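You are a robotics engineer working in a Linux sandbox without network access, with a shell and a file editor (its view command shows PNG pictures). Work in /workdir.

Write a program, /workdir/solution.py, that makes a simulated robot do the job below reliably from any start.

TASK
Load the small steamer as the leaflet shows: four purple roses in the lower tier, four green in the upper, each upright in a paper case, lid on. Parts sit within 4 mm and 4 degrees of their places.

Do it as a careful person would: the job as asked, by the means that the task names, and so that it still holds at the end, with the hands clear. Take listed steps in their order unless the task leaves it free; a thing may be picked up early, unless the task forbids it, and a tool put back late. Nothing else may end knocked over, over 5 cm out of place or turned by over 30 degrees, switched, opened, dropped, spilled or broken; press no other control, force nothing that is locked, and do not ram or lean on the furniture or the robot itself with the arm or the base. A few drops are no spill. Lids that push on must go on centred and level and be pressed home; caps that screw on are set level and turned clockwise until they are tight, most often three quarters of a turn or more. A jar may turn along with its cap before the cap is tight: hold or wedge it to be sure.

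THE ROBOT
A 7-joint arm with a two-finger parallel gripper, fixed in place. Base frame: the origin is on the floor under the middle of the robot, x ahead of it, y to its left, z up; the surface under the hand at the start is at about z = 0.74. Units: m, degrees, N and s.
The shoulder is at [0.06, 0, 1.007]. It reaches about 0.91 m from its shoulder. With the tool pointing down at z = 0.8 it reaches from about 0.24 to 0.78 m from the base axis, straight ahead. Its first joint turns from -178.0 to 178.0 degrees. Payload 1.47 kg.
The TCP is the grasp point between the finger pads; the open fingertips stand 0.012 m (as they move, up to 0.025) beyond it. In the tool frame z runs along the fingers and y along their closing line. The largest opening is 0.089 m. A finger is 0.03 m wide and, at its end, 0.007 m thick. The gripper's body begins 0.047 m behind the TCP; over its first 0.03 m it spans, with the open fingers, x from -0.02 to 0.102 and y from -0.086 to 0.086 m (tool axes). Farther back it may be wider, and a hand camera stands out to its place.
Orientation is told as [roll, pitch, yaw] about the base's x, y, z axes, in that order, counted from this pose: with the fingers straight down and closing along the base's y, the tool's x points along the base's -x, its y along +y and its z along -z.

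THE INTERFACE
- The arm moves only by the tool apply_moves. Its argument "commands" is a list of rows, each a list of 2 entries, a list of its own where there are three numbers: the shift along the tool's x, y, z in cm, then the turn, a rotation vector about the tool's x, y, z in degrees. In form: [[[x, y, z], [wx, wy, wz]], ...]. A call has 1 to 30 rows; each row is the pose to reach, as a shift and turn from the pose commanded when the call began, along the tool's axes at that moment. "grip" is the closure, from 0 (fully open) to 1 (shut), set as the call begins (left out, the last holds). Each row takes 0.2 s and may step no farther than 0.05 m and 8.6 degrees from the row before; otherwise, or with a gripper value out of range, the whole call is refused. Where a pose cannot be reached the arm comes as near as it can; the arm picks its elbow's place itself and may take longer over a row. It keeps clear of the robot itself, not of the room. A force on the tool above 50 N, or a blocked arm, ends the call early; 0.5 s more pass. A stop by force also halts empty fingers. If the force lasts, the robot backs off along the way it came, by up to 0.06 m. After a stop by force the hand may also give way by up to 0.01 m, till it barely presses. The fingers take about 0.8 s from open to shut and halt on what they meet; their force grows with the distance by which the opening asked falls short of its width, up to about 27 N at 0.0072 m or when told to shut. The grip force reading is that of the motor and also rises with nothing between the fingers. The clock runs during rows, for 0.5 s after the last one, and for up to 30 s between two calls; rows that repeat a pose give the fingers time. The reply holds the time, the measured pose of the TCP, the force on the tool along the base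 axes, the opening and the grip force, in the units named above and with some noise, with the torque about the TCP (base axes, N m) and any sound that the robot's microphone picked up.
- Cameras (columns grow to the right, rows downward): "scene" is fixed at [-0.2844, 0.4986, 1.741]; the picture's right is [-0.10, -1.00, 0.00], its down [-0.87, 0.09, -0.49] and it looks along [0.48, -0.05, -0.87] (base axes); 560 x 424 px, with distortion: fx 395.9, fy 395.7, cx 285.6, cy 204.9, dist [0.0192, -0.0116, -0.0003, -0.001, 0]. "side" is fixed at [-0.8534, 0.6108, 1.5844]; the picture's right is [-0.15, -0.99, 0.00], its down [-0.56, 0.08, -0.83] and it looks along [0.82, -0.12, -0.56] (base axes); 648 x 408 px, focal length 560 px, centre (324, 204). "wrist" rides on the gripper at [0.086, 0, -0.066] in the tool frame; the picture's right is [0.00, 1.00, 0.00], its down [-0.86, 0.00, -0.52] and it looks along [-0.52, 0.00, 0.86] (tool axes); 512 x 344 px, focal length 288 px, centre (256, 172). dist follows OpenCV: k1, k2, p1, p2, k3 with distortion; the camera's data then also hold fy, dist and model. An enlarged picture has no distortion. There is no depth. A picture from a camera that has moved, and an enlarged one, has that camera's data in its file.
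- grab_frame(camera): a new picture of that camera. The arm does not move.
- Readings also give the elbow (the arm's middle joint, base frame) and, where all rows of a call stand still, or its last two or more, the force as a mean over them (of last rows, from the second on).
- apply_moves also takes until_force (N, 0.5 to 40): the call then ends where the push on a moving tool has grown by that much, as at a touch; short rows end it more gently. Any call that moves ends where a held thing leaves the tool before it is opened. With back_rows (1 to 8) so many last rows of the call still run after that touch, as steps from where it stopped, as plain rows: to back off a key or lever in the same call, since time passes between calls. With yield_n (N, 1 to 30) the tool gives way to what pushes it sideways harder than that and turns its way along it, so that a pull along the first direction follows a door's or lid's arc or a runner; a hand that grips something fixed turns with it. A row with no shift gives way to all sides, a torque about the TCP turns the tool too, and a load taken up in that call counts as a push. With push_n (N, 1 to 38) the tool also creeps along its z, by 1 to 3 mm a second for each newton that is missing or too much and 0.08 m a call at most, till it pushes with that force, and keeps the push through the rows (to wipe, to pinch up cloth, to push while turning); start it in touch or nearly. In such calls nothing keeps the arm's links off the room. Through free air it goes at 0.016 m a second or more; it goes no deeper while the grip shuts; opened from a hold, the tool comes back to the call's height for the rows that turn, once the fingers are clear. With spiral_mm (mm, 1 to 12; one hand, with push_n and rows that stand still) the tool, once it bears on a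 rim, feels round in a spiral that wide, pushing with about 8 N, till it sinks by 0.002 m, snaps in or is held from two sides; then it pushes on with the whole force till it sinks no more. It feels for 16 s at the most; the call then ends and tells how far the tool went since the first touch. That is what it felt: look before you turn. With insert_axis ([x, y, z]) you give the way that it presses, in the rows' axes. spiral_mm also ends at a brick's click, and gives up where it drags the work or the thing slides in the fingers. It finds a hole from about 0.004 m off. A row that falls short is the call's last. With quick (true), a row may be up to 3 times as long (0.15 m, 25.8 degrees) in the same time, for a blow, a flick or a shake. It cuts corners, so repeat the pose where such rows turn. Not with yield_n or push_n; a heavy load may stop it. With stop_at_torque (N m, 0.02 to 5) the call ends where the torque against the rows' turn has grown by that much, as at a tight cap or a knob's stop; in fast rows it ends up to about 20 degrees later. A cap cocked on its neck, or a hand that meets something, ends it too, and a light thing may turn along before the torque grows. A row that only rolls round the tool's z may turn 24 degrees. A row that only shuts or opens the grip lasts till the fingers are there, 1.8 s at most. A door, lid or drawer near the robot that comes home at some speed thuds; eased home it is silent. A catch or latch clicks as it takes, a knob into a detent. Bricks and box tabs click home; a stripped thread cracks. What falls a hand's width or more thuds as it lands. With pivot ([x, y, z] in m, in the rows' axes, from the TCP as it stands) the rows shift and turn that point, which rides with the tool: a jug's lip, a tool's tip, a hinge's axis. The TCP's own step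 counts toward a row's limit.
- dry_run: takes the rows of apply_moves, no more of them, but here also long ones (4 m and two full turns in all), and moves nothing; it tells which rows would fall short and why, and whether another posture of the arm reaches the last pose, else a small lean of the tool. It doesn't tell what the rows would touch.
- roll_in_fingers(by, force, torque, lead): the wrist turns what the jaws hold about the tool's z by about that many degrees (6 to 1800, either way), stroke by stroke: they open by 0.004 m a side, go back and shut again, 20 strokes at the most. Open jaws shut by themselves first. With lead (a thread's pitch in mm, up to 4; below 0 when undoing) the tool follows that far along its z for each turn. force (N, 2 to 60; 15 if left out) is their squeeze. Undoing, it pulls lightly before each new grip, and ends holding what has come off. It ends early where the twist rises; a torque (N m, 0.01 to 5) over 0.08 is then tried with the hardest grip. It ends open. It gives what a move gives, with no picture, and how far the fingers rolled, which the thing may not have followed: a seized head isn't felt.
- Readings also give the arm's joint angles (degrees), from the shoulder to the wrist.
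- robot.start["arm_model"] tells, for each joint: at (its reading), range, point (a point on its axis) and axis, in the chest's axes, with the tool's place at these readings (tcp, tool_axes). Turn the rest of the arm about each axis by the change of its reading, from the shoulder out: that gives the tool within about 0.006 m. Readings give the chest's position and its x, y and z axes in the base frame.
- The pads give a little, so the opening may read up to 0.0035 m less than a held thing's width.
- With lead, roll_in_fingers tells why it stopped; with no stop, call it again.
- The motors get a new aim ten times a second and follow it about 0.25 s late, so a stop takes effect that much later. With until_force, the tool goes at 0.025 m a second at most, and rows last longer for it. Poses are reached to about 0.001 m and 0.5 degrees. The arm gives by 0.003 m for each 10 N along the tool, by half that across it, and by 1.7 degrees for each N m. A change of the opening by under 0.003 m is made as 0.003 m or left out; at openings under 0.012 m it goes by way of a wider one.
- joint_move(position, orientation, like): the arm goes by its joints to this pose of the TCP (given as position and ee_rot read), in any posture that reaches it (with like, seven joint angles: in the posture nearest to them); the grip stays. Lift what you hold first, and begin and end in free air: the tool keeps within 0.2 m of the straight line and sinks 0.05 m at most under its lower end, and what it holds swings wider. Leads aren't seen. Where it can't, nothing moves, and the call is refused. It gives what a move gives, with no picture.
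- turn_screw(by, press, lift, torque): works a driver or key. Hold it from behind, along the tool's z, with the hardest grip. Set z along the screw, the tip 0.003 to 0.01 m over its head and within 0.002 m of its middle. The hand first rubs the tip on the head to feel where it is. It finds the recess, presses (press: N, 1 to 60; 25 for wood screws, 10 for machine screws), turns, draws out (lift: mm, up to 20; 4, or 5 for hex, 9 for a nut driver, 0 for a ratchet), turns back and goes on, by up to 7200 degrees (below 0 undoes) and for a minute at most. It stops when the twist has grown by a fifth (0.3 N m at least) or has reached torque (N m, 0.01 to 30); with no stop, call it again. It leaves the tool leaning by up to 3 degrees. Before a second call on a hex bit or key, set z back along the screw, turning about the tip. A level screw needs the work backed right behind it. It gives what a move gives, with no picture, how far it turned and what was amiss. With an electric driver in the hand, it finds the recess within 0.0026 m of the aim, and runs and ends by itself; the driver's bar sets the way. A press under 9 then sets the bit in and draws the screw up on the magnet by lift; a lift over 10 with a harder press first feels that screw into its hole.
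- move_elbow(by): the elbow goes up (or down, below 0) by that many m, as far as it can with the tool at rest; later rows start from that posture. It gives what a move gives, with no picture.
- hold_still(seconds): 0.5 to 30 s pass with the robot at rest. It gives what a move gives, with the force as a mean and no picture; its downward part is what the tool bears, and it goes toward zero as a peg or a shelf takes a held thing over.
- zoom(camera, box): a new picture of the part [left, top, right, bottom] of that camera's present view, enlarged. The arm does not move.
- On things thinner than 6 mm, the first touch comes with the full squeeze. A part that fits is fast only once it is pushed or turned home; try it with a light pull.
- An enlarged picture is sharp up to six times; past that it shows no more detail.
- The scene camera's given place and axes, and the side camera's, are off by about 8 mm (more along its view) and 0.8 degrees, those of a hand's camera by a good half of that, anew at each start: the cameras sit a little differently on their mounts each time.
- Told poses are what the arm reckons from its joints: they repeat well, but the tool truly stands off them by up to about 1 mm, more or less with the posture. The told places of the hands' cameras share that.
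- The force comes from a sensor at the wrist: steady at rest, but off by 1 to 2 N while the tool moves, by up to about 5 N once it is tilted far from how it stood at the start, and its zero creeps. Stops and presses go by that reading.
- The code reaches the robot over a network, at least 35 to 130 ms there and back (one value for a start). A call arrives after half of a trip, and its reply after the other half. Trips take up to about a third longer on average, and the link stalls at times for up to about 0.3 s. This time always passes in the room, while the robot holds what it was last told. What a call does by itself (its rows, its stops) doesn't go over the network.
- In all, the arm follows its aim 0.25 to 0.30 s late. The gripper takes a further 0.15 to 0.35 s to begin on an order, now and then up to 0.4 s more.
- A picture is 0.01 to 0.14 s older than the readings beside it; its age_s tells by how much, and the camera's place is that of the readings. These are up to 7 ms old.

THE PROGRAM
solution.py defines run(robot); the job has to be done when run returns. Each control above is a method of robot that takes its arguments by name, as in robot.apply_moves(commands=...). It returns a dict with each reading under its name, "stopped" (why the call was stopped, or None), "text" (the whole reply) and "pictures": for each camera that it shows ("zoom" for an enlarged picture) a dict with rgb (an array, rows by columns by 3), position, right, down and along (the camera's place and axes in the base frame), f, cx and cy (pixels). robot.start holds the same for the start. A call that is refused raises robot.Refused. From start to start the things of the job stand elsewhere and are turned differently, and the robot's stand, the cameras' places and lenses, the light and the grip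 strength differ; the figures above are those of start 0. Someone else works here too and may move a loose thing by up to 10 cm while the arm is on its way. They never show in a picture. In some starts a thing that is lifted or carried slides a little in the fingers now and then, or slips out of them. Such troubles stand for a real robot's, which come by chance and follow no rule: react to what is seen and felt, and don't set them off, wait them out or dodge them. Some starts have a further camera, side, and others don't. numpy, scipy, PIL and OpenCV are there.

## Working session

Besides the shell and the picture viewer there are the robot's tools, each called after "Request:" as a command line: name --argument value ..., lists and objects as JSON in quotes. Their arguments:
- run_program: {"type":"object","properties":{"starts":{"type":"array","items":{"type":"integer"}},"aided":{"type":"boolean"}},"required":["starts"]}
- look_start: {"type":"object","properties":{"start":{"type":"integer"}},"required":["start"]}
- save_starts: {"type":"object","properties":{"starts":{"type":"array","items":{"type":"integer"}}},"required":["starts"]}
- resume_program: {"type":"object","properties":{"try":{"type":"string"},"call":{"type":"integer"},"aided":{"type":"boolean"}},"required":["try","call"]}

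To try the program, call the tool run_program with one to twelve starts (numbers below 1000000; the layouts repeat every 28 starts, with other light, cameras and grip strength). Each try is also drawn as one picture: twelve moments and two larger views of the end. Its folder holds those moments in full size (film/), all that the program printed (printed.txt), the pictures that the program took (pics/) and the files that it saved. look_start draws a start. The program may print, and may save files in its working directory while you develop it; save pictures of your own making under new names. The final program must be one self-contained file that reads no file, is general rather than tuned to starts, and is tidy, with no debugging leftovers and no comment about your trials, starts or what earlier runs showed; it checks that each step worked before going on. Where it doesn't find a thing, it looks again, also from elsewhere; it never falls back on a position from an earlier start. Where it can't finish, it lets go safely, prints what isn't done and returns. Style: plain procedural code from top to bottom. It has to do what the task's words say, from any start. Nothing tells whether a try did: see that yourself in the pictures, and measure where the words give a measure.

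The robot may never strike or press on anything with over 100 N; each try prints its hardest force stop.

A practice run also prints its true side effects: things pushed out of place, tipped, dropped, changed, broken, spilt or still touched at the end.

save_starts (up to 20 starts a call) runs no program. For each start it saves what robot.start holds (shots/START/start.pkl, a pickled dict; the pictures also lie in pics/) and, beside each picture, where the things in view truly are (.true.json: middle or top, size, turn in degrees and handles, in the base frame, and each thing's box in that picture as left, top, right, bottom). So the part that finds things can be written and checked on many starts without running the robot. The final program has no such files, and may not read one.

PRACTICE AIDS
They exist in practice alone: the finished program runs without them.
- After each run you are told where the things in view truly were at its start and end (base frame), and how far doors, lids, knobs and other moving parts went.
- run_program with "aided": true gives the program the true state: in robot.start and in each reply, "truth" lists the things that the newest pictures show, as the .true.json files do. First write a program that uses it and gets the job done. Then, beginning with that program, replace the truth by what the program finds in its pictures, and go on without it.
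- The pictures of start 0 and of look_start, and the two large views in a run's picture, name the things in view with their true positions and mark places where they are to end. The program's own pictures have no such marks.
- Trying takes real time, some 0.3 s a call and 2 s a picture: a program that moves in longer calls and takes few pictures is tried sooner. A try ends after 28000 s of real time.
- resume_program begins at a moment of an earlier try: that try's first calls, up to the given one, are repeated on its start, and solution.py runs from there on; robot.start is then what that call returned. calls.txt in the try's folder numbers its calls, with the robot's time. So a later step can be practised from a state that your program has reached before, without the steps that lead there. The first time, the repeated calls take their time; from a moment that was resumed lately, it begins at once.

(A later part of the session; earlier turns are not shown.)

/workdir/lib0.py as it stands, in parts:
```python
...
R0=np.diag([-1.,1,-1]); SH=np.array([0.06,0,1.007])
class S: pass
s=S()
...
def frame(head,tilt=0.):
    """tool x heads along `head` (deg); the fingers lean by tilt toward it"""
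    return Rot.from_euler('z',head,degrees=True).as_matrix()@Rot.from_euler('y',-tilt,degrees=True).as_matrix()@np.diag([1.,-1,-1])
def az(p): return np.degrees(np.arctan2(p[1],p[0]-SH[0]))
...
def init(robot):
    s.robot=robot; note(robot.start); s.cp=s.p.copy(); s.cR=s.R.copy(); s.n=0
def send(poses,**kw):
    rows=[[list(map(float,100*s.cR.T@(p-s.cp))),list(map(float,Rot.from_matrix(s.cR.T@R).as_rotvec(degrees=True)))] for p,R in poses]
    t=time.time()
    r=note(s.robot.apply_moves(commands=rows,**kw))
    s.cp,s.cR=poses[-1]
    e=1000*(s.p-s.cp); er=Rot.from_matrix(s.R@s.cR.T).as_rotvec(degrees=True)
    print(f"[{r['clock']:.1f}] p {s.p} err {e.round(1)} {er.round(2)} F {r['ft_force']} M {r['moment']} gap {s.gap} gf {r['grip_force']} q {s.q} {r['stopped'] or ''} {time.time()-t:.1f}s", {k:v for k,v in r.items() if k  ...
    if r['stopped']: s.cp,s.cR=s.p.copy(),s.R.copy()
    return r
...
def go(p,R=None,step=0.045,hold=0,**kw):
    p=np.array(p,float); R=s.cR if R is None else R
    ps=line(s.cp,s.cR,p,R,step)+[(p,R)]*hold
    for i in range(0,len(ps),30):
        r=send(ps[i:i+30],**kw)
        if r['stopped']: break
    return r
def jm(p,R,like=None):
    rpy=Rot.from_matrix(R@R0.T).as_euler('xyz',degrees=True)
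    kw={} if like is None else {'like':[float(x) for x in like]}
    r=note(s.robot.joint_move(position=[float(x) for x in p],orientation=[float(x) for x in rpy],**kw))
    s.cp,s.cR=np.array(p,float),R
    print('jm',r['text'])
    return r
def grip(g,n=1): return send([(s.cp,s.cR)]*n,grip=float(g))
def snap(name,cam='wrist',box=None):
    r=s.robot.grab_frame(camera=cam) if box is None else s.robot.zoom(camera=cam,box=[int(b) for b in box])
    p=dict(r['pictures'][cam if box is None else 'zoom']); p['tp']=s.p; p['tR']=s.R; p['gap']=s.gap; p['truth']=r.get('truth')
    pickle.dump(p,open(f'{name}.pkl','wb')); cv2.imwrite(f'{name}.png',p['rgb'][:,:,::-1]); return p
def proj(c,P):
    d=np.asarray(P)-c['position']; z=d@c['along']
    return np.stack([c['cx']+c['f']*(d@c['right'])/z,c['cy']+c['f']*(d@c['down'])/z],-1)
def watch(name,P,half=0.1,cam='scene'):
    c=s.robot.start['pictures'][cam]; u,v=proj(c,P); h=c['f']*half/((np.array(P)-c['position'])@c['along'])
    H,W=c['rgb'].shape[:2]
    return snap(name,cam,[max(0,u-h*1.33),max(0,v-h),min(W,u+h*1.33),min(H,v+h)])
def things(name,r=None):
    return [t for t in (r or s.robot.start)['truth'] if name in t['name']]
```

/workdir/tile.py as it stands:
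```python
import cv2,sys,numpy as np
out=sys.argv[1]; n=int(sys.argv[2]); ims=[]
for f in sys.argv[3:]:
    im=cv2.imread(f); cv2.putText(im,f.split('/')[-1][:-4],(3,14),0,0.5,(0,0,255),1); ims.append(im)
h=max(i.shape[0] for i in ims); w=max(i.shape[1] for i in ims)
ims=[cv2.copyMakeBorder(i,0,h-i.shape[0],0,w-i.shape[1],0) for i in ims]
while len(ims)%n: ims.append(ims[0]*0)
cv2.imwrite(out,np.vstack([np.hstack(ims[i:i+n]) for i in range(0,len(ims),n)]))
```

```bash
cd /workdir; R=runs/004_start3; ls $R; head -c 3000 $R/printed.txt; python3 tile.py v/a.png 3 $R/g*.png $R/w_0.4.png;  python3 tile.py v/b.png 3 $R/a?.png $R/w_1.0.png
```

```text
a0.pkl
a0.png
a1.pkl
a1.png
a2.pkl
a2.png
a3.pkl
a3.png
calls.txt
film
film.png
g0.pkl
g0.png
g1.pkl
g1.png
g2_0.4.pkl
g2_0.4.png
g2_1.0.pkl
g2_1.0.png
g3.pkl
g3.png
pics
printed.txt
solution.py
w_0.4.pkl
w_0.4.png
w_1.0.pkl
w_1.0.png
[0.8] p [ 0.4532 -0.0942  1.0173] err [-0.3  0.1  0.6] [0. 0. 0.] F [-0.1, 0.4, 0.1] M [-0.05, -0.01, 0.0] gap 0.0888 gf 0.0 q [-100.7  -49.5   62.9  120.1   42.6   88.5  129.7]  0.7s {"joints allow a turn about the tool's z of": [60.0, -340.0]}
clock: 0.8
position: [0.4532, -0.0942, 1.0173]
ee_rot: [0.0, 0.0, 0.0]
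ft_force: [-0.1, 0.4, 0.1]
moment: [-0.05, -0.01, 0.0]
finger_gap: 0.0888
grip_force: 0.0
joint angles: [-100.7, -49.5, 62.9, 120.1, 42.6, 88.5, 129.7]
elbow: [0.1441, 0.1952, 1.2149]
joints allow a turn about the tool's z of: [60.0, -340.0]
chest position: [0.0, -0.0001, 1.0071]
chest axes: [[1.0, 0.0, 0.0], [0.0, 1.0, 0.0], [0.0, 0.0, 1.0]] dict_keys([])
jm clock: 3.9
position: [0.5007, 0.1, 1.0001]
ee_rot: [-0.1, 0.0, -179.8]
ft_force: [0.1, 0.2, 0.2]
moment: [-0.03, 0.0, 0.0]
finger_gap: 0.0888
grip_force: 0.2
joint angles: [9.1, -4.6, 3.5, 116.6, 0.4, 68.0, 12.3]
elbow: [0.0881, 0.0079, 1.3031]
chest position: [0.0, -0.0001, 1.0071]
chest axes: [[1.0, 0.0, 0.0], [0.0, 1.0, 0.0], [0.0, 0.0, 1.0]]
[6.1] p [0.5001 0.3504 0.9294] err [ 0.1  0.4 -0.6] [-0.1  0.2  0.2] F [-0.6, 0.0, 0.2] M [0.0, -0.09, 0.0] gap 0.0888 gf 0.1 q [23.6 20.3 17.3 97.8 -6.6 63.  -9.2]  1.8s {"joints allow a turn about the tool's z of": [190.0, -190.0]}
[9.4] p [0.5002 0.3503 0.9298] err [ 0.2  0.3 -0.2] [ 0.22  0.05 -0.  ] F [-0.4, 0.3, 0.2] M [-0.04, -0.05, -0.01] gap 0.0888 gf 0.0 q [34.9 19.4  4.1 98.2 -1.3 62.5 89.4]  2.4s {"joints allow a turn about the tool's z of": [90.0, -300.0]}
[10.9] p [0.5002 0.3502 0.9298] err [ 0.2  0.2 -0.2] [ 0.22  0.05 -0.1 ] F [-0.3, 0.1, 0.2] M [-0.01, -0.05, -0.01] gap 0.0708 gf 0.1 q [34.9 19.4  4.1 98.2 -1.3 62.5 89.4]  1.1s {'mean force': [-0.32, 0.14, 0.23], "joints allow a turn about the tool's z of": [90.0, -300.0]}
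[12.1] p [0.5003 0.3502 0.9298] err [ 0.3  0.2 -0.2] [ 0.22  0.05 -0.1 ] F [-0.1, 0.1, 0.1] M [-0.01, -0.02, 0.0] gap 0.0527 gf 0.1 q [34.9 19.4  4.1 98.2 -1.3 62.5 89.4]  1.0s {'mean force': [-0.35, 0.17, 0.27], "joints allow a turn about the tool's z of": [90.0, -300.0]}
[13.7] p [0.5003 0.3502 0.9298] err [ 0.3  0.2 -0.2] [ 0.22  0.05 -0.1 ] F [-0.2, -0.1, 0.2] M [0.01, -0.03, 0.0] gap 0.0441 gf 0.0 q [34.9 19.4  4.1 98.2 -1.3 62.5 89.4]  1.2s {'mean force': [-0.36, 0.21, 0.28], "joints allow a turn about the tool's z of": [90.0, -300.0]}
[14.7] p [0.5003 0.3502 0.9298] err [ 0.3  0.2 -0.2] [ 0.22  0.05 -0.1 ] F [-0.2, 0.1, 0.2] M [-0.01, -0.02, -0.01] gap 0.0359 gf 0.1 q [34.9 19.4  4.1 98.2 -1.3 62.5 89.4]  0.9s {'mean force': [-0.36, 0.23, 0.26], "joints allow a turn about the tool's z of": [90.0, -300.0]}
[15.9] p [0.5002 0.3502 0.9298] err [ 0.2  0.2 -0.2] [ 0.22  0.05 -0.1 ] F [-0.3, 0.1, 0.2] M [-0.02, -0.05, -0.01] gap 0.0181 gf 0.1 q [34.9 19.4  4.1 98.2 -1.3 62.5 89.4]  1.0s {'mean force': [-0.37, 0.19, 0.21], "joints allow a turn about the tool's z of": [90.0, -300.0]}
[17.3] p [0.5002 0.3502 0.9298] err [ 0.2  0.2 -0.2] [ 0.22  0.05 -0.1 ] F [-0.3, 0.3, 0.1] M [-0.04, -0.03, 0.0] gap 0.008
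```

View /workdir/v/a.png

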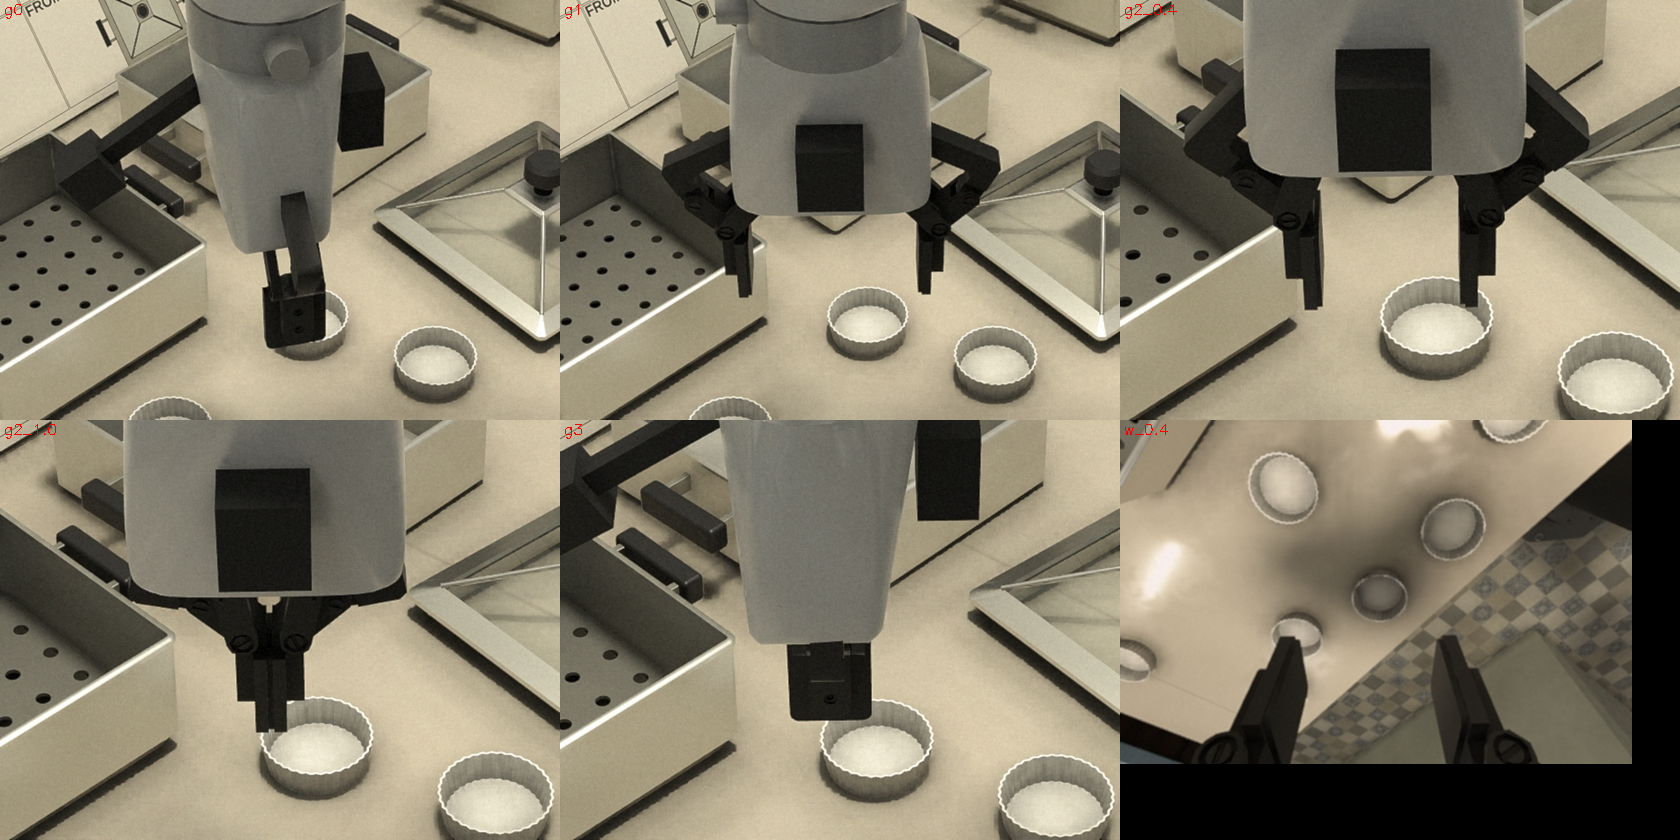

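View /workdir/v/b.png

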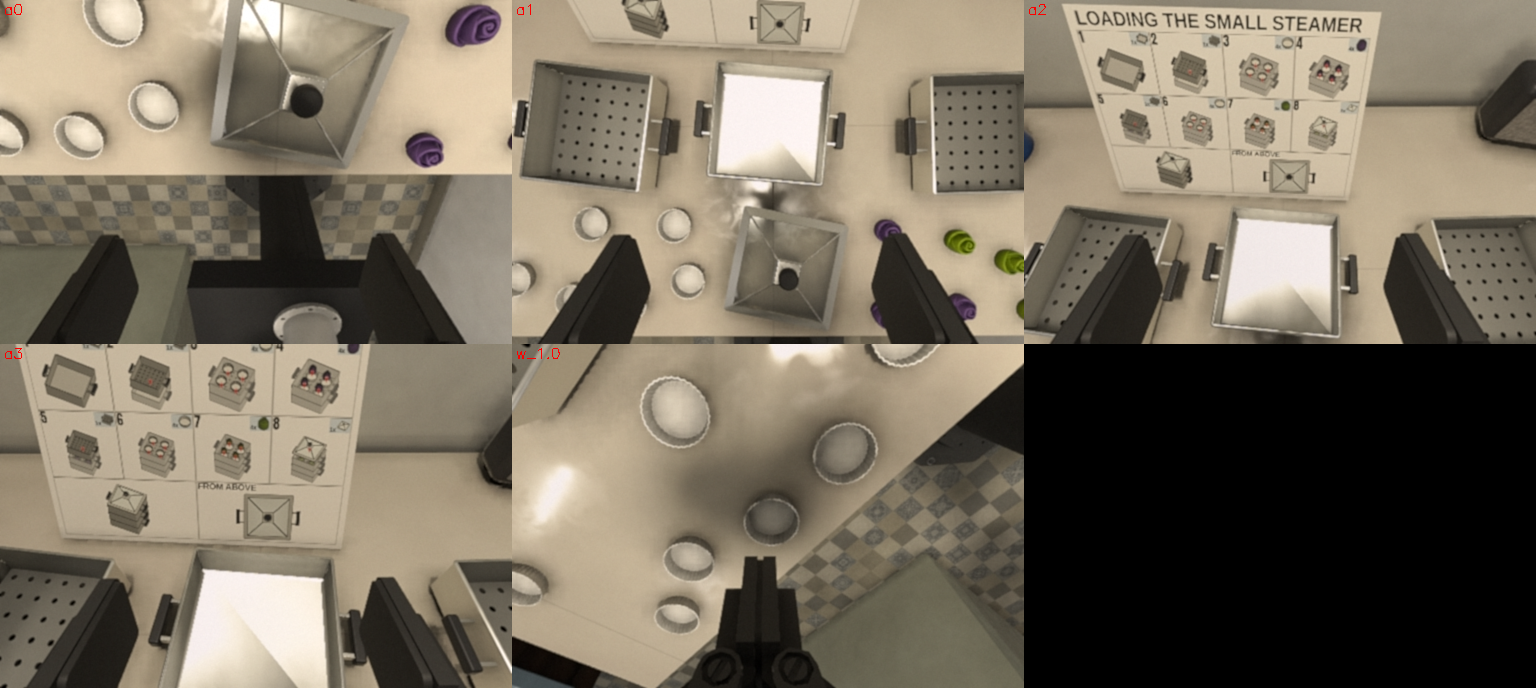

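```bash
cd /workdir; cat > exp.py <<'E'
def run(robot):
    init(robot)
    jm(np.array([0.5,0.1,1.1]),frame(0,0),like=[10,0,0,100,0,90,10])
    go([0.68,0.1,1.04],frame(0,75)); c=snap('a0')
    a2=A2
    for k,P in enumerate(PANELS):
        u,v=proj(c,P); print(u,v)
        snap(f'L{k}','wrist',[u-48,v-33,u+48,v+33])
    go([0.62,0.08,1.12],frame(0,31))
E
cat > tri.py <<'E'
import pickle,numpy as np
from lib0 import *
def ray(c,u,v):
    d=c['along']+c['right']*(u-c['cx'])/c['f']+c['down']*(v-c['cy'])/c['f']; return d/np.linalg.norm(d)
def tri(obs):
    A=0;b=0
    for c,u,v in obs:
        d=ray(c,u,v); M=np.eye(3)-np.outer(d,d); A=A+M; b=b+M@c['position']
    return np.linalg.solve(A,b)
L=lambda f:pickle.load(open(f,'rb'))
if __name__=='__main__':
    a2=L('runs/004_start3/a2.pkl');a3=L('runs/004_start3/a3.pkl')
    pts=[((1189,69),(155,383)),((1257,71),(231,385)),((1327,73),(314,388)),((1135,125),(84,452)),((1196,126),(157,454)),((1259,129),(232,457)),((1323,131),(309,459)),((1289,177),(267,517)),((1119,191),(63,538)),((1350,200),(341,548))]
    print([tri([(a2,p[0]-1024,p[1]),(a3,q[0],q[1]-344)]).round(3).tolist() for p,q in pts])
E
python3 tri.py
```

```text
[[0.994, 0.215, 0.923], [0.989, 0.114, 0.923], [0.988, 0.008, 0.92], [0.943, 0.319, 0.851], [0.944, 0.219, 0.848], [0.937, 0.115, 0.849], [0.932, 0.01, 0.85], [0.879, 0.065, 0.791], [0.88, 0.384, 0.734], [0.855, -0.045, 0.748]]
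```

```bash
cd /workdir; cat > exp.py <<'E'
PANELS=[[0.994, 0.215, 0.923], [0.989, 0.114, 0.923], [0.988, 0.008, 0.92], [0.943, 0.319, 0.851], [0.944, 0.219, 0.848], [0.937, 0.115, 0.849], [0.932, 0.01, 0.85], [0.879, 0.065, 0.791]]
def run(robot):
    init(robot)
    jm(np.array([0.5,0.1,1.1]),frame(0,0),like=[10,0,0,100,0,90,10])
    go([0.68,0.1,1.04],frame(0,80)); c=snap('a0')
    for k,P in enumerate(PANELS):
        u,v=proj(c,P); print(u,v)
        snap(f'L{k}','wrist',[u-54,v-37,u+54,v+37])
    go([0.62,0.08,1.12],frame(0,31))
    # part close-ups
    for k,(P,h,t) in enumerate([([0.715,-0.24,0.94],-20,10),([0.715,-0.2,0.92],20,0),([0.70,0.076,0.94],0,10),([0.5,0.05,0.93],0,10),([0.43,-0.108,0.81],0,0),([0.43,-0.108,0.81],90,0),([0.449,0.302,0.81],30,0),([0.449,0.302,0.81],120,0)]):
        go([s.cp[0],s.cp[1],0.98]); go([P[0],P[1],0.98],frame(h,t)); go(P); c=snap(f'c{k}')
        if k>3: 
            u,v=proj(c,[P[0],P[1],0.755]); snap(f'cz{k}','wrist',[u-90,v-60,u+90,v+60])
    go(s.cp+[0,0,0.2])
E
sed -i 's/^    print(f"\[{r/    if VERB: print(f"[{r/; s/^class S: pass/VERB=False\nclass S: pass/; s/    print(.jm.,r\[.text.\])/    pass/' lib0.py; cat lib0.py exp.py > solution.py
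```

```text
(no output)
```

Request:
run_program --starts '[3]' --aided true

```text
start 3: the program ran to its end; ended at 53 s after 49 calls; force stops 0; side effects: none; picture: runs/005_start3/film.png
truly, at the start (base frame, m): small steamer pan middle [0.733, 0.076, 0.77], turned -95.0 degrees; small steamer tier middle [0.728, 0.337, 0.776], turned -97.0 degrees; paper case middle [0.575, 0.231, 0.748], turned -22.0 degrees; purple dough rose middle [0.43, -0.108, 0.758], turned -103.0 degrees; paper case middle [0.453, 0.577, 0.748], turned 17.0 degrees; purple dough rose middle [0.565, -0.115, 0.758], turned -10.0 degrees; paper case middle [0.62, 0.647, 0.748], turned 85.0 degrees; purple dough rose middle [0.49, -0.453, 0.758], turned -96.0 degrees; paper case middle [0.579, 0.366, 0.748], turned 111.0 degrees; purple dough rose middle [0.443, -0.233, 0.758], turned 64.0 degrees; small steamer tier middle [0.715, -0.24, 0.776], turned -89.0 degrees; paper case middle [0.485, 0.209, 0.748], turned 85.0 degrees; green dough rose middle [0.546, -0.231, 0.758], turned -73.0 degrees; paper case middle [0.449, 0.302, 0.748], turned 57.0 degrees; green dough rose middle [0.515, -0.314, 0.758], turned 47.0 degrees; paper case middle [0.453, 0.395, 0.748], turned -70.0 degrees
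truly, at the end (base frame, m): small steamer pan middle [0.733, 0.076, 0.77], turned -95.0 degrees; small steamer tier middle [0.728, 0.337, 0.776], turned -97.0 degrees; paper case middle [0.575, 0.231, 0.748], turned -22.0 degrees; purple dough rose middle [0.43, -0.108, 0.758], turned -103.0 degrees; paper case middle [0.453, 0.577, 0.748], turned 17.0 degrees; purple dough rose middle [0.565, -0.115, 0.758], turned -10.0 degrees; paper case middle [0.62, 0.647, 0.748], turned 85.0 degrees; purple dough rose middle [0.49, -0.453, 0.758], turned -96.0 degrees; paper case middle [0.579, 0.366, 0.748], turned 111.0 degrees; purple dough rose middle [0.443, -0.233, 0.758], turned 64.0 degrees; small steamer tier middle [0.715, -0.24, 0.776], turned -89.0 degrees; paper case middle [0.485, 0.209, 0.748], turned 85.0 degrees; green dough rose middle [0.546, -0.231, 0.758], turned -73.0 degrees; paper case middle [0.449, 0.302, 0.748], turned 57.0 degrees; green dough rose middle [0.515, -0.314, 0.758], turned 47.0 degrees; paper case middle [0.453, 0.395, 0.748], turned -70.0 degrees
177.97710805431183 118.2137818403511
247.88274903622522 119.91481057637847
322.0242987293215 121.99027811076482
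109.36796087502896 178.92908525241532
177.51981372218702 179.930328785238
247.46014004930527 182.65141386888945
320.0594571697467 184.49621177614645
282.04449982101767 239.5558202256423
```

```bash
cd /workdir; R=runs/005_start3; python3 tile.py v/a.png 3 $R/L?.png $R/a0.png;  python3 tile.py v/b.png 3 $R/c*.png
```

```text
(no output)
```

View /workdir/v/a.png

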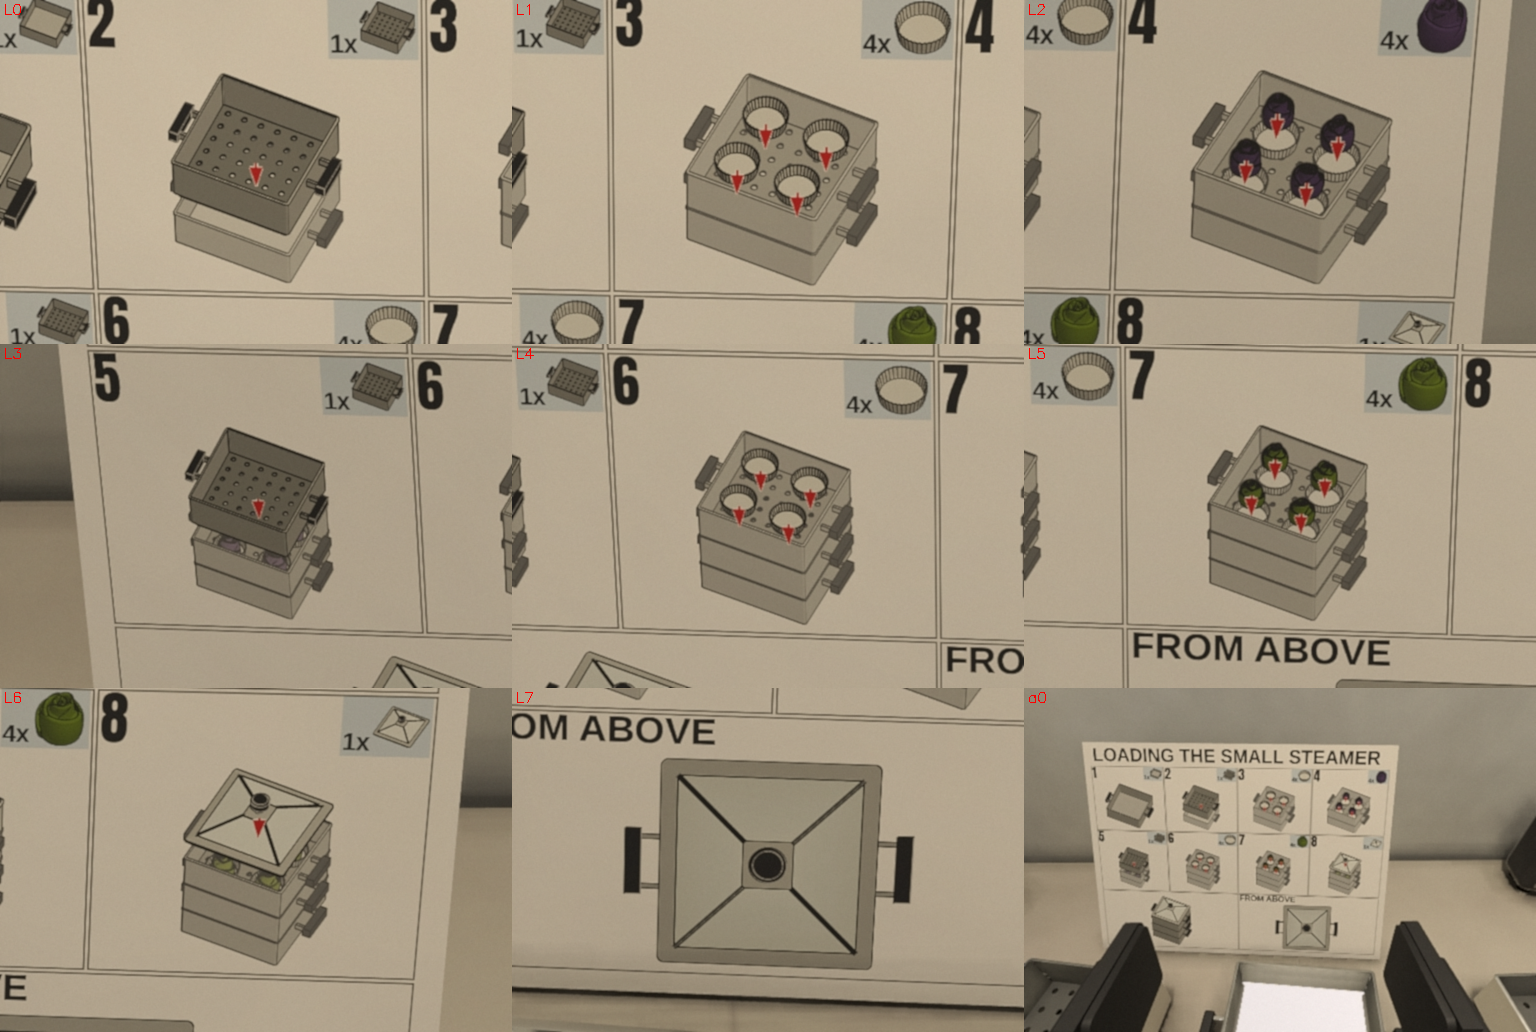

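View /workdir/v/b.png

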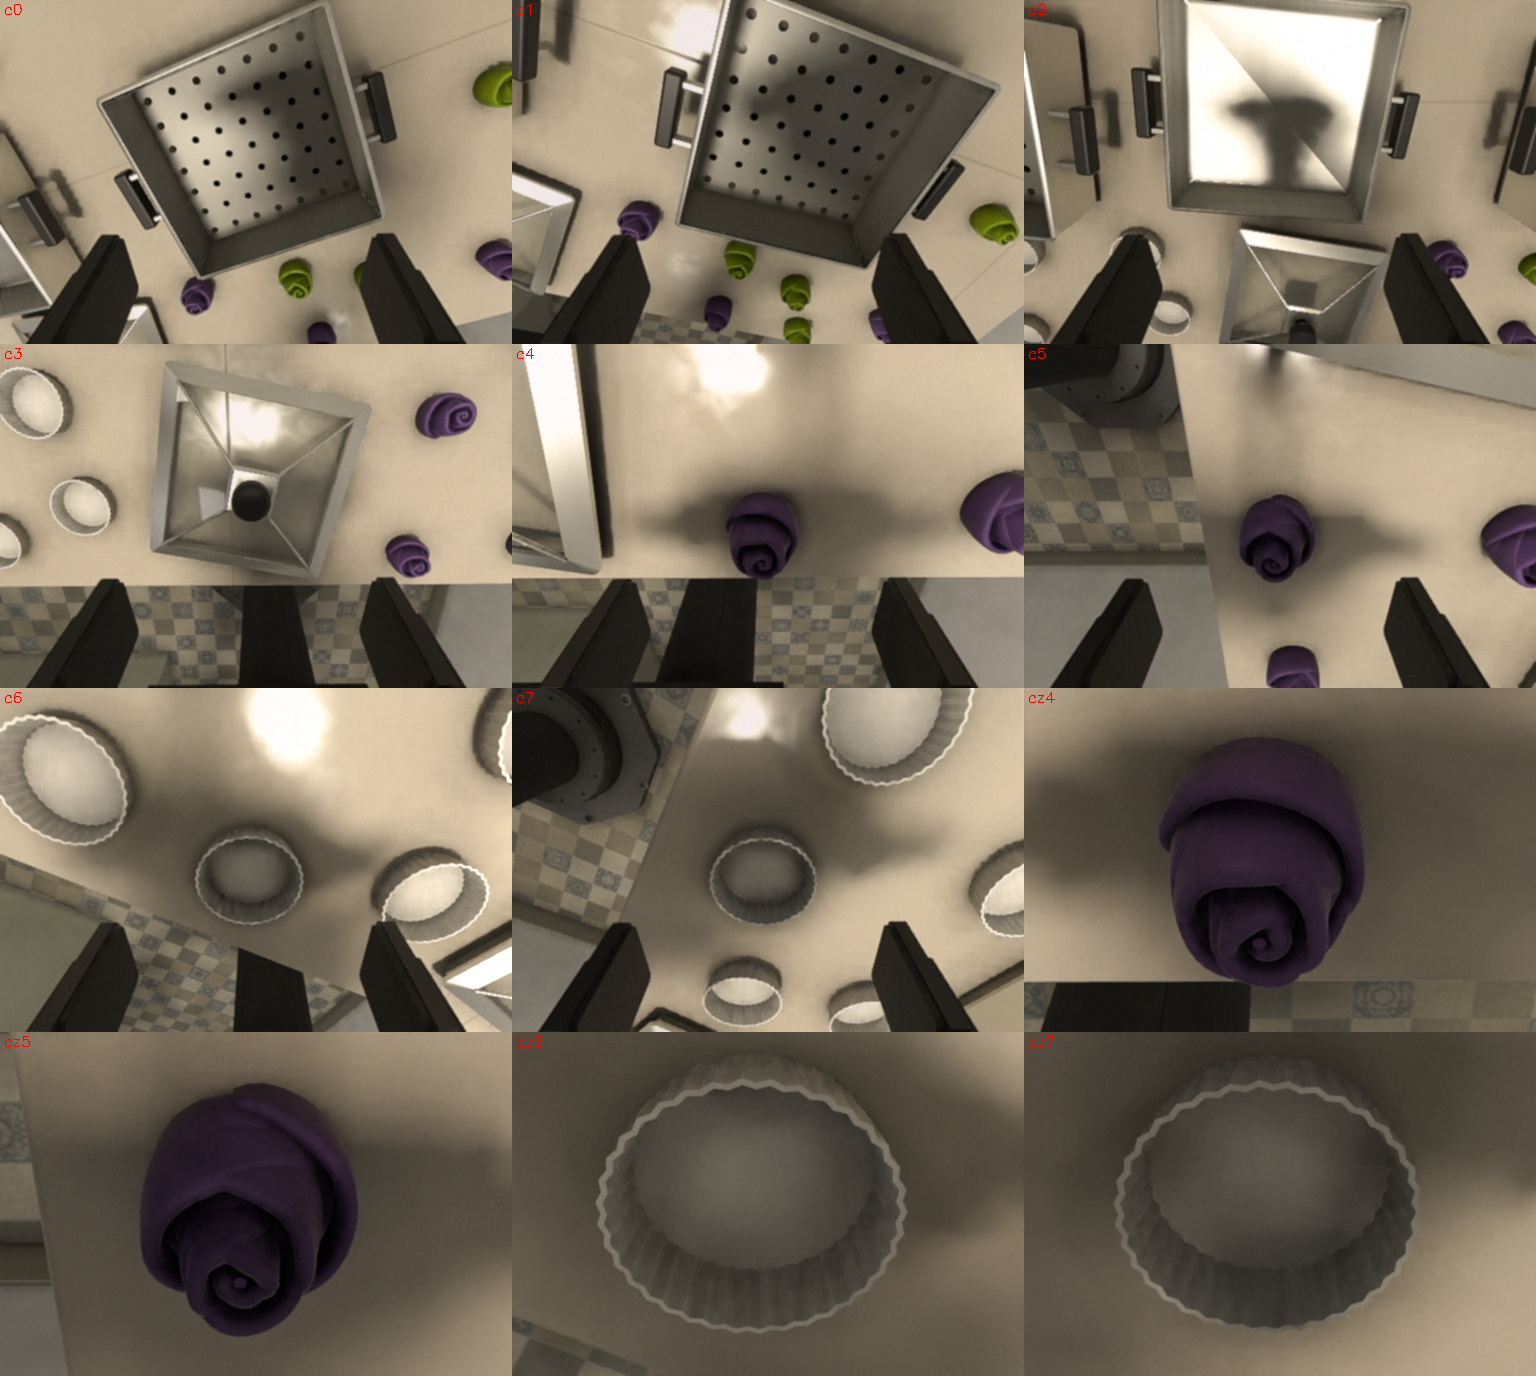

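```bash
cd /workdir; cat > leaf.py <<'E'
from tri import *
R='runs/005_start3/'
P=np.array([[0.994, 0.215, 0.923], [0.989, 0.114, 0.923], [0.988, 0.008, 0.92], [0.943, 0.319, 0.851], [0.944, 0.219, 0.848], [0.937, 0.115, 0.849], [0.932, 0.01, 0.85], [0.879, 0.065, 0.791]])
m=P.mean(0); n=np.linalg.svd(P-m)[2][2]; print(n)
ex=np.cross(n,[0,0,1]); ex/=np.linalg.norm(ex); 
if ex[1]>0: ex=-ex
ey=np.cross(n,ex); 
if ey[2]>0: ey=-ey
ims=[]
for k in (1,2,4,5):
    c=L(R+f'L{k}.pkl')
    g=(np.arange(800)-400)*0.00008
    X=P[k]+g[None,:,None]*ex+g[:,None,None]*ey
    uv=proj(c,X).astype(np.float32)
    im=cv2.remap(c['rgb'][:,:,::-1],uv[...,0],uv[...,1],cv2.INTER_CUBIC)
    cv2.imwrite(f'v/leaf{k}.png',im); ims.append(im)
cv2.imwrite('v/a.png',np.vstack([np.hstack(ims[:2]),np.hstack(ims[2:])]))
E
python3 leaf.py
```

```text
[-0.77937946  0.03382191  0.62563866]
```

View /workdir/v/a.png

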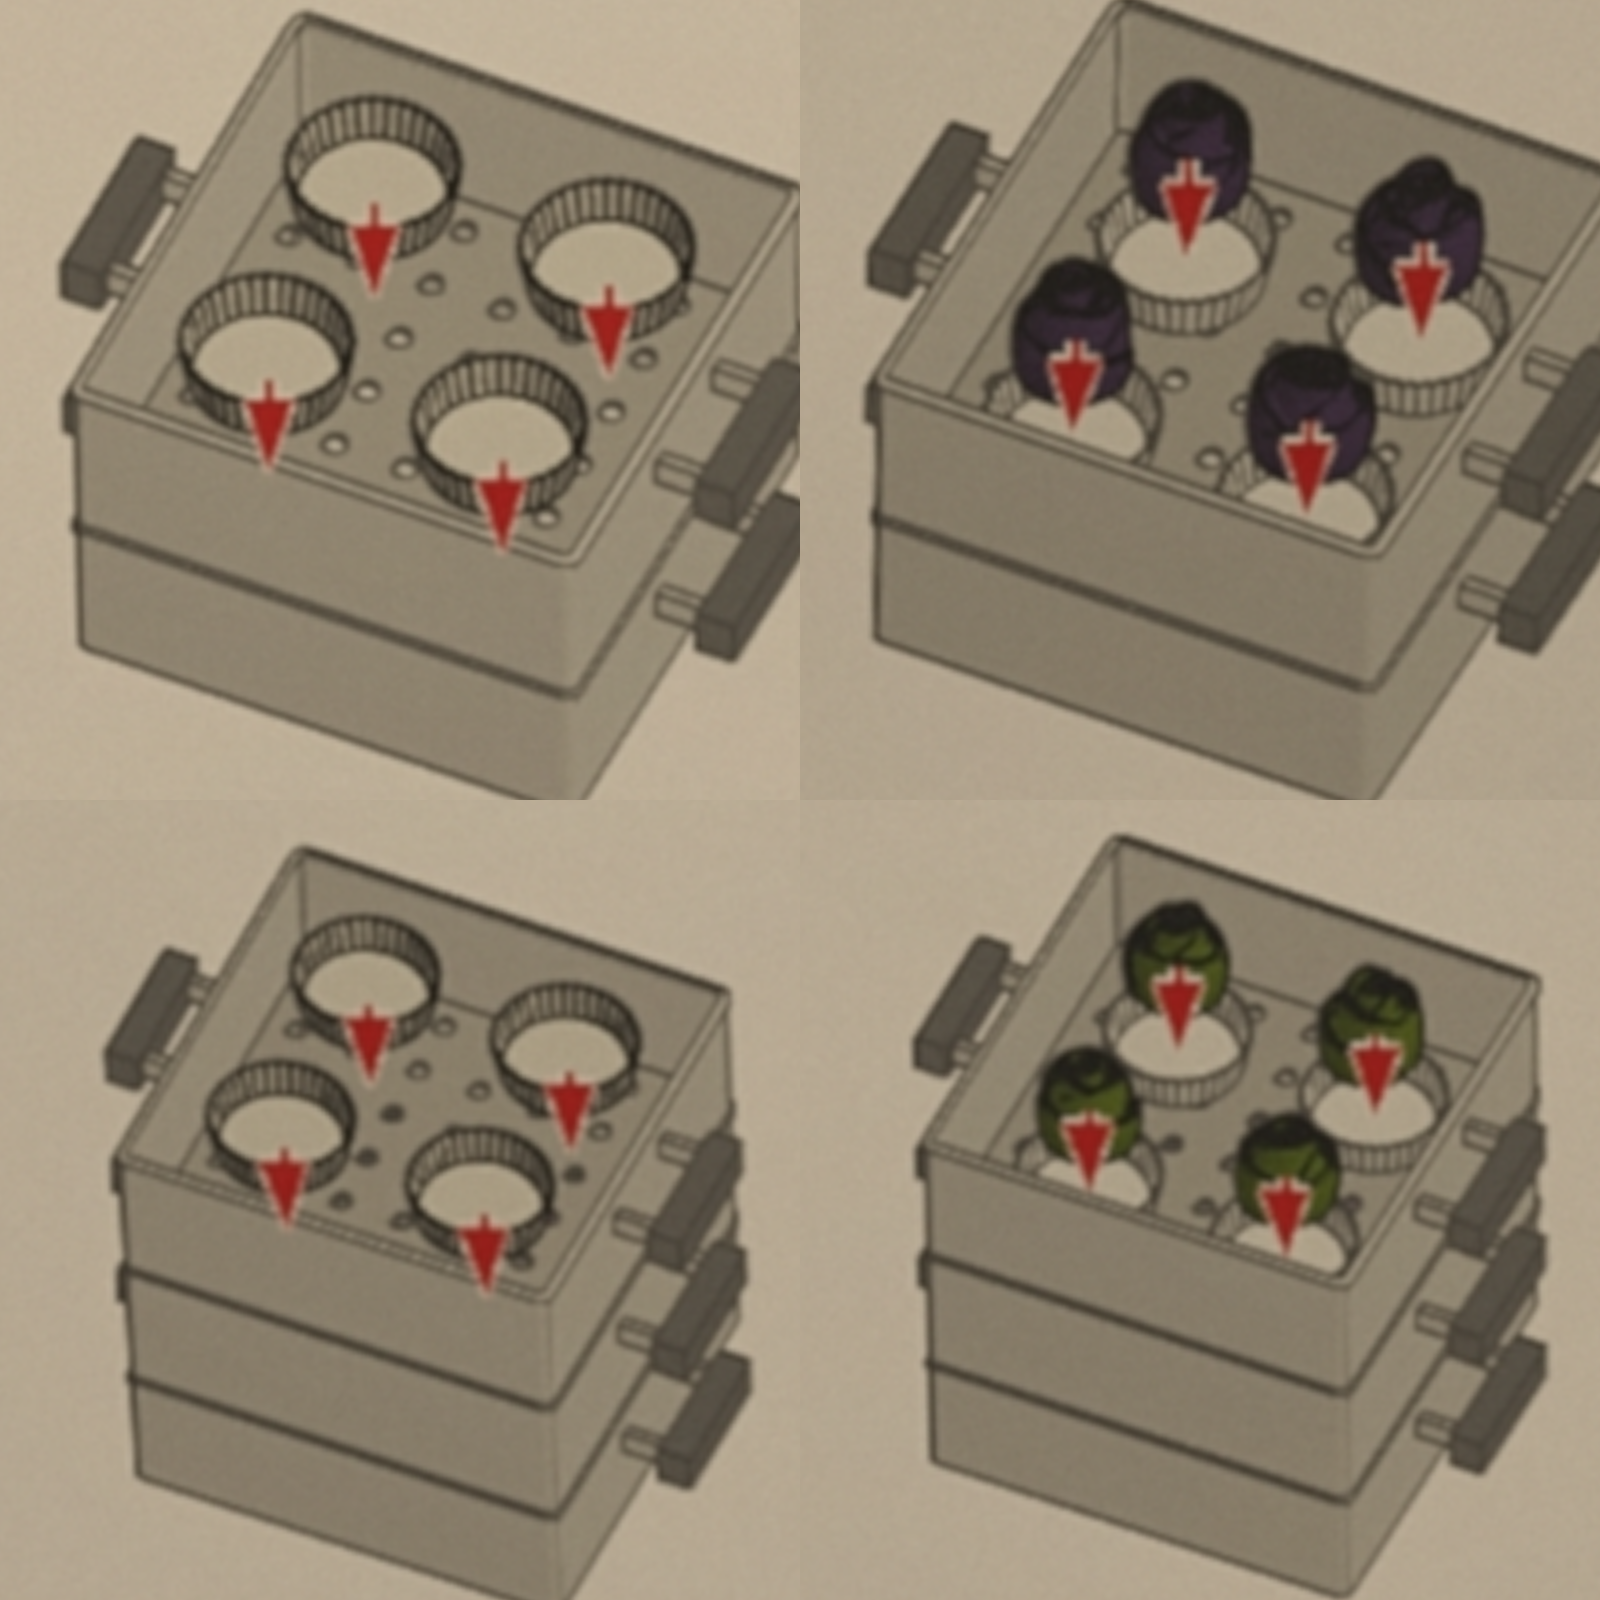

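```bash
cd /workdir; cat >> lib0.py <<'E'
def tip(gap): return np.sqrt(0.055**2-(gap/2-0.009)**2)-0.030
def gw(w,n=1): return grip(np.clip(1-w/0.089,0,1),n)
def near(name,p,r=None):
    ts=things(name,r); return min(ts,key=lambda t:np.linalg.norm(np.array(t['centre'][:2])-p[:2])) if ts else None
def tell(name,p=None):
    r=s.robot.grab_frame(camera='scene'); t=near(name,s.p if p is None else p,r); print('   truth',t['name'],t['centre'],t['yaw'],t['tilt'],t['foot_top_z'],t['size'],'tcp',s.p,'gap',s.gap,'gf',s.r['grip_force']); return t
def over(p,R,z=0.92):
    go([s.cp[0],s.cp[1],max(z,s.cp[2])]); go([p[0],p[1],z],R)
E
cat > exp.py <<'E'
def run(robot):
    init(robot)
    jm(np.array([0.5,0.1,1.1]),frame(0,0),like=[10,0,0,100,0,90,10])
    # table touch
    over([0.5,0.48],frame(45)); gw(0.05); go([0.5,0.48,0.775])
    r=go([0.5,0.48,0.755],step=0.002,until_force=2); print('table',r['text'],s.p[2]-tip(s.gap))
    r=robot.hold_still(seconds=0.5); print(r['position'],r['ft_force'])
    # case across
    for P,ws in (([0.449,0.302],(0.058,0.055,0.052)),([0.453,0.395],(0.050,)),([0.485,0.209],(0.046,))):
        over(P,frame(az(P))); gw(0.07); go([*P,0.744+tip(0.054)])
        for w in ws:
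            r=gw(w); print('case',w,s.gap,r['grip_force'],r['ft_force'],[k for k in r if k not in robot.start])
        go(s.cp+[0,0,0.03]); tell('case'); snap(f'case{ws[-1]}'); watch(f'casew{ws[-1]}',s.p,0.05)
        go(s.cp-[0,0,0.03]); gw(0.07); tell('case')
    # rose
    for P,ws,z in (([0.43,-0.108],(0.048,0.045,0.042,0.039),0.759),([0.443,-0.233],(0.041,),0.759),([0.565,-0.115],(0.040,),0.759)):
        over(P,frame(az(P))); gw(0.06); go([*P,z+tip(0.042)])
        for w in ws:
            r=gw(w); print('rose',w,s.gap,r['grip_force'],r['ft_force'])
        go(s.cp+[0,0,0.03]); tell('rose'); snap(f'rose{ws[-1]}'); watch(f'rosew{ws[-1]}',s.p,0.05)
        go(s.cp-[0,0,0.03]); gw(0.06); tell('rose')
    # tier floor and rim
    P=[0.70,-0.24]
    over(P,frame(0)); gw(0.018); go([*P,0.80]); r=go([*P,0.76],step=0.002,until_force=2); r=robot.hold_still(seconds=0.5); print('floor',r['position'],r['ft_force'],r['position'][2]-tip(s.gap))
    go([*P,0.9])
E
cat lib0.py exp.py > solution.py
```

```text
(no output)
```

Request:
run_program --starts '[3]' --aided true

```text
start 3: the program ran to its end; ended at 97 s after 91 calls; force stops 0; side effects: none; picture: runs/006_start3/film.png
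truly, at the start (base frame, m): small steamer pan middle [0.733, 0.076, 0.77], turned -95.0 degrees; small steamer tier middle [0.728, 0.337, 0.776], turned -97.0 degrees; paper case middle [0.575, 0.231, 0.748], turned -22.0 degrees; purple dough rose middle [0.43, -0.108, 0.758], turned -103.0 degrees; paper case middle [0.453, 0.577, 0.748], turned 17.0 degrees; purple dough rose middle [0.565, -0.115, 0.758], turned -10.0 degrees; paper case middle [0.62, 0.647, 0.748], turned 85.0 degrees; purple dough rose middle [0.49, -0.453, 0.758], turned -96.0 degrees; paper case middle [0.579, 0.366, 0.748], turned 111.0 degrees; purple dough rose middle [0.443, -0.233, 0.758], turned 64.0 degrees; small steamer tier middle [0.715, -0.24, 0.776], turned -89.0 degrees; paper case middle [0.485, 0.209, 0.748], turned 85.0 degrees; green dough rose middle [0.546, -0.231, 0.758], turned -73.0 degrees; paper case middle [0.449, 0.302, 0.748], turned 57.0 degrees; green dough rose middle [0.515, -0.314, 0.758], turned 47.0 degrees; paper case middle [0.453, 0.395, 0.748], turned -70.0 degrees
truly, at the end (base frame, m): small steamer pan middle [0.733, 0.076, 0.77], turned -95.0 degrees; small steamer tier middle [0.728, 0.337, 0.776], turned -97.0 degrees; paper case middle [0.575, 0.231, 0.748], turned -22.0 degrees; purple dough rose middle [0.43, -0.108, 0.758], turned -102.0 degrees; paper case middle [0.453, 0.577, 0.748], turned 17.0 degrees; purple dough rose middle [0.565, -0.115, 0.758], turned -9.0 degrees; paper case middle [0.62, 0.647, 0.748], turned 85.0 degrees; purple dough rose middle [0.49, -0.453, 0.758], turned -96.0 degrees; paper case middle [0.579, 0.366, 0.748], turned 111.0 degrees; purple dough rose middle [0.442, -0.234, 0.758], turned 65.0 degrees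; small steamer tier middle [0.715, -0.24, 0.776], turned -89.0 degrees; paper case middle [0.485, 0.209, 0.748], turned 85.0 degrees; green dough rose middle [0.546, -0.231, 0.758], turned -73.0 degrees; paper case middle [0.45, 0.302, 0.748], turned 57.0 degrees; green dough rose middle [0.515, -0.314, 0.758], turned 47.0 degrees; paper case middle [0.453, 0.396, 0.748], turned -69.0 degrees
e tool got 0.7431787115323085
[0.5005, 0.4805, 0.7659] [-0.3, 0.4, 0.8]
case 0.058 0.058 0.1 [-0.6, 0.4, 0.7] ['mean force', "joints allow a turn about the tool's z of"]
case 0.055 0.0552 0.3 [-0.7, 0.6, 0.6] ['mean force', "joints allow a turn about the tool's z of"]
case 0.052 0.0544 9.6 [-0.8, 0.5, 1.1] ['mean force', "joints allow a turn about the tool's z of"]
   truth paper case [0.449, 0.302, 0.778] 58.0 0 [0.769, 0.787] [0.056, 0.053, 0.017] tcp [0.4482 0.3013 0.7946] gap 0.0544 gf 9.5
   truth paper case [0.45, 0.302, 0.748] 57.0 0 [0.74, 0.757] [0.056, 0.053, 0.017] tcp [0.449  0.3015 0.7654] gap 0.0695 gf 0.0
case 0.05 0.0536 10.2 [-0.4, 0.4, 0.5] ['mean force', "joints allow a turn about the tool's z of"]
   truth paper case [0.453, 0.395, 0.779] -70.0 0 [0.77, 0.787] [0.056, 0.053, 0.017] tcp [0.4524 0.3939 0.7946] gap 0.0536 gf 10.1
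   truth paper case [0.453, 0.396, 0.748] -69.0 0 [0.74, 0.757] [0.056, 0.053, 0.017] tcp [0.452  0.3947 0.7655] gap 0.0695 gf 0.0
case 0.046 0.0536 26.8 [-0.3, 0.1, 1.0] ['mean force', "joints allow a turn about the tool's z of"]
   truth paper case [0.485, 0.209, 0.778] 85.0 0 [0.77, 0.787] [0.056, 0.053, 0.017] tcp [0.4838 0.2085 0.7956] gap 0.0536 gf 27.1
   truth paper case [0.485, 0.209, 0.748] 85.0 0 [0.74, 0.757] [0.056, 0.053, 0.017] tcp [0.4847 0.2087 0.7657] gap 0.0703 gf 0.0
rose 0.048 0.0483 0.1 [-0.2, 0.7, 0.2]
rose 0.045 0.0451 0.1 [-0.2, 0.7, 0.2]
rose 0.042 0.0424 0.2 [-0.4, 0.4, 0.3]
rose 0.039 0.038 2.4 [-0.6, 0.8, 1.5]
   truth purple dough rose [0.43, -0.109, 0.788] -102.0 0 [0.77, 0.806] [0.042, 0.042, 0.036] tcp [ 0.4294 -0.1085  0.8127] gap 0.038 gf 1.7
   truth purple dough rose [0.43, -0.108, 0.758] -102.0 0 [0.74, 0.776] [0.042, 0.042, 0.036] tcp [ 0.4291 -0.1081  0.7825] gap 0.0596 gf 0.0
rose 0.041 0.0412 0.2 [-0.3, 0.2, 0.3]
   truth purple dough rose [0.443, -0.234, 0.789] 64.0 0 [0.771, 0.807] [0.042, 0.042, 0.036] tcp [ 0.4422 -0.2337  0.8127] gap 0.0412 gf 0.5
   truth purple dough rose [0.442, -0.234, 0.758] 65.0 0 [0.74, 0.776] [0.042, 0.042, 0.036] tcp [ 0.4418 -0.2333  0.7825] gap 0.0601 gf 0.1
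rose 0.04 0.0393 0.8 [-0.8, 0.0, 0.8]
   truth purple dough rose [0.565, -0.116, 0.788] -10.0 0 [0.77, 0.806] [0.042, 0.042, 0.036] tcp [ 0.5638 -0.1155  0.8125] gap 0.0393 gf 1.4
   truth purple dough rose [0.565, -0.115, 0.758] -9.0 0 [0.74, 0.776] [0.042, 0.042, 0.036] tcp [ 0.5642 -0.1151  0.7823] gap 0.0601 gf 0.0
floor [0.6993, -0.2403, 0.7804] [-0.4, 0.2, 0.7] 0.7554003636375657
```

```bash
cd /workdir; R=runs/006_start3; head -20 $R/printed.txt; python3 tile.py v/a.png 3 $R/case0*.png $R/casew*.png $R/rose0*.png $R/rosew*.png
```

```text
table clock: 13.8
position: [0.5005, 0.4804, 0.7658]
ee_rot: [-0.2, -0.1, -135.0]
ft_force: [-0.3, 0.5, 1.1]
moment: [-0.06, -0.04, 0.0]
finger_gap: 0.05
grip_force: 0.0
joint angles: [35.7, 50.8, 16.7, 77.5, -15.7, 54.1, 10.8]
elbow: [0.261, 0.163, 1.1529]
joints allow a turn about the tool's z of: [190.0, -200.0]
chest position: [0.0, -0.0001, 1.0071]
chest axes: [[1.0, 0.0, 0.0], [0.0, 1.0, 0.0], [0.0, 0.0, 1.0]]
stopped in row 8: the force on the tool changed by as much as was asked; the commanded pose now lies on the row's line, as far along as the tool got 0.7431787115323085
[0.5005, 0.4805, 0.7659] [-0.3, 0.4, 0.8]
case 0.058 0.058 0.1 [-0.6, 0.4, 0.7] ['mean force', "joints allow a turn about the tool's z of"]
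case 0.055 0.0552 0.3 [-0.7, 0.6, 0.6] ['mean force', "joints allow a turn about the tool's z of"]
case 0.052 0.0544 9.6 [-0.8, 0.5, 1.1] ['mean force', "joints allow a turn about the tool's z of"]
   truth paper case [0.449, 0.302, 0.778] 58.0 0 [0.769, 0.787] [0.056, 0.053, 0.017] tcp [0.4482 0.3013 0.7946] gap 0.0544 gf 9.5
   truth paper case [0.45, 0.302, 0.748] 57.0 0 [0.74, 0.757] [0.056, 0.053, 0.017] tcp [0.449  0.3015 0.7654] gap 0.0695 gf 0.0
case 0.05 0.0536 10.2 [-0.4, 0.4, 0.5] ['mean force', "joints allow a turn about the tool's z of"]
```

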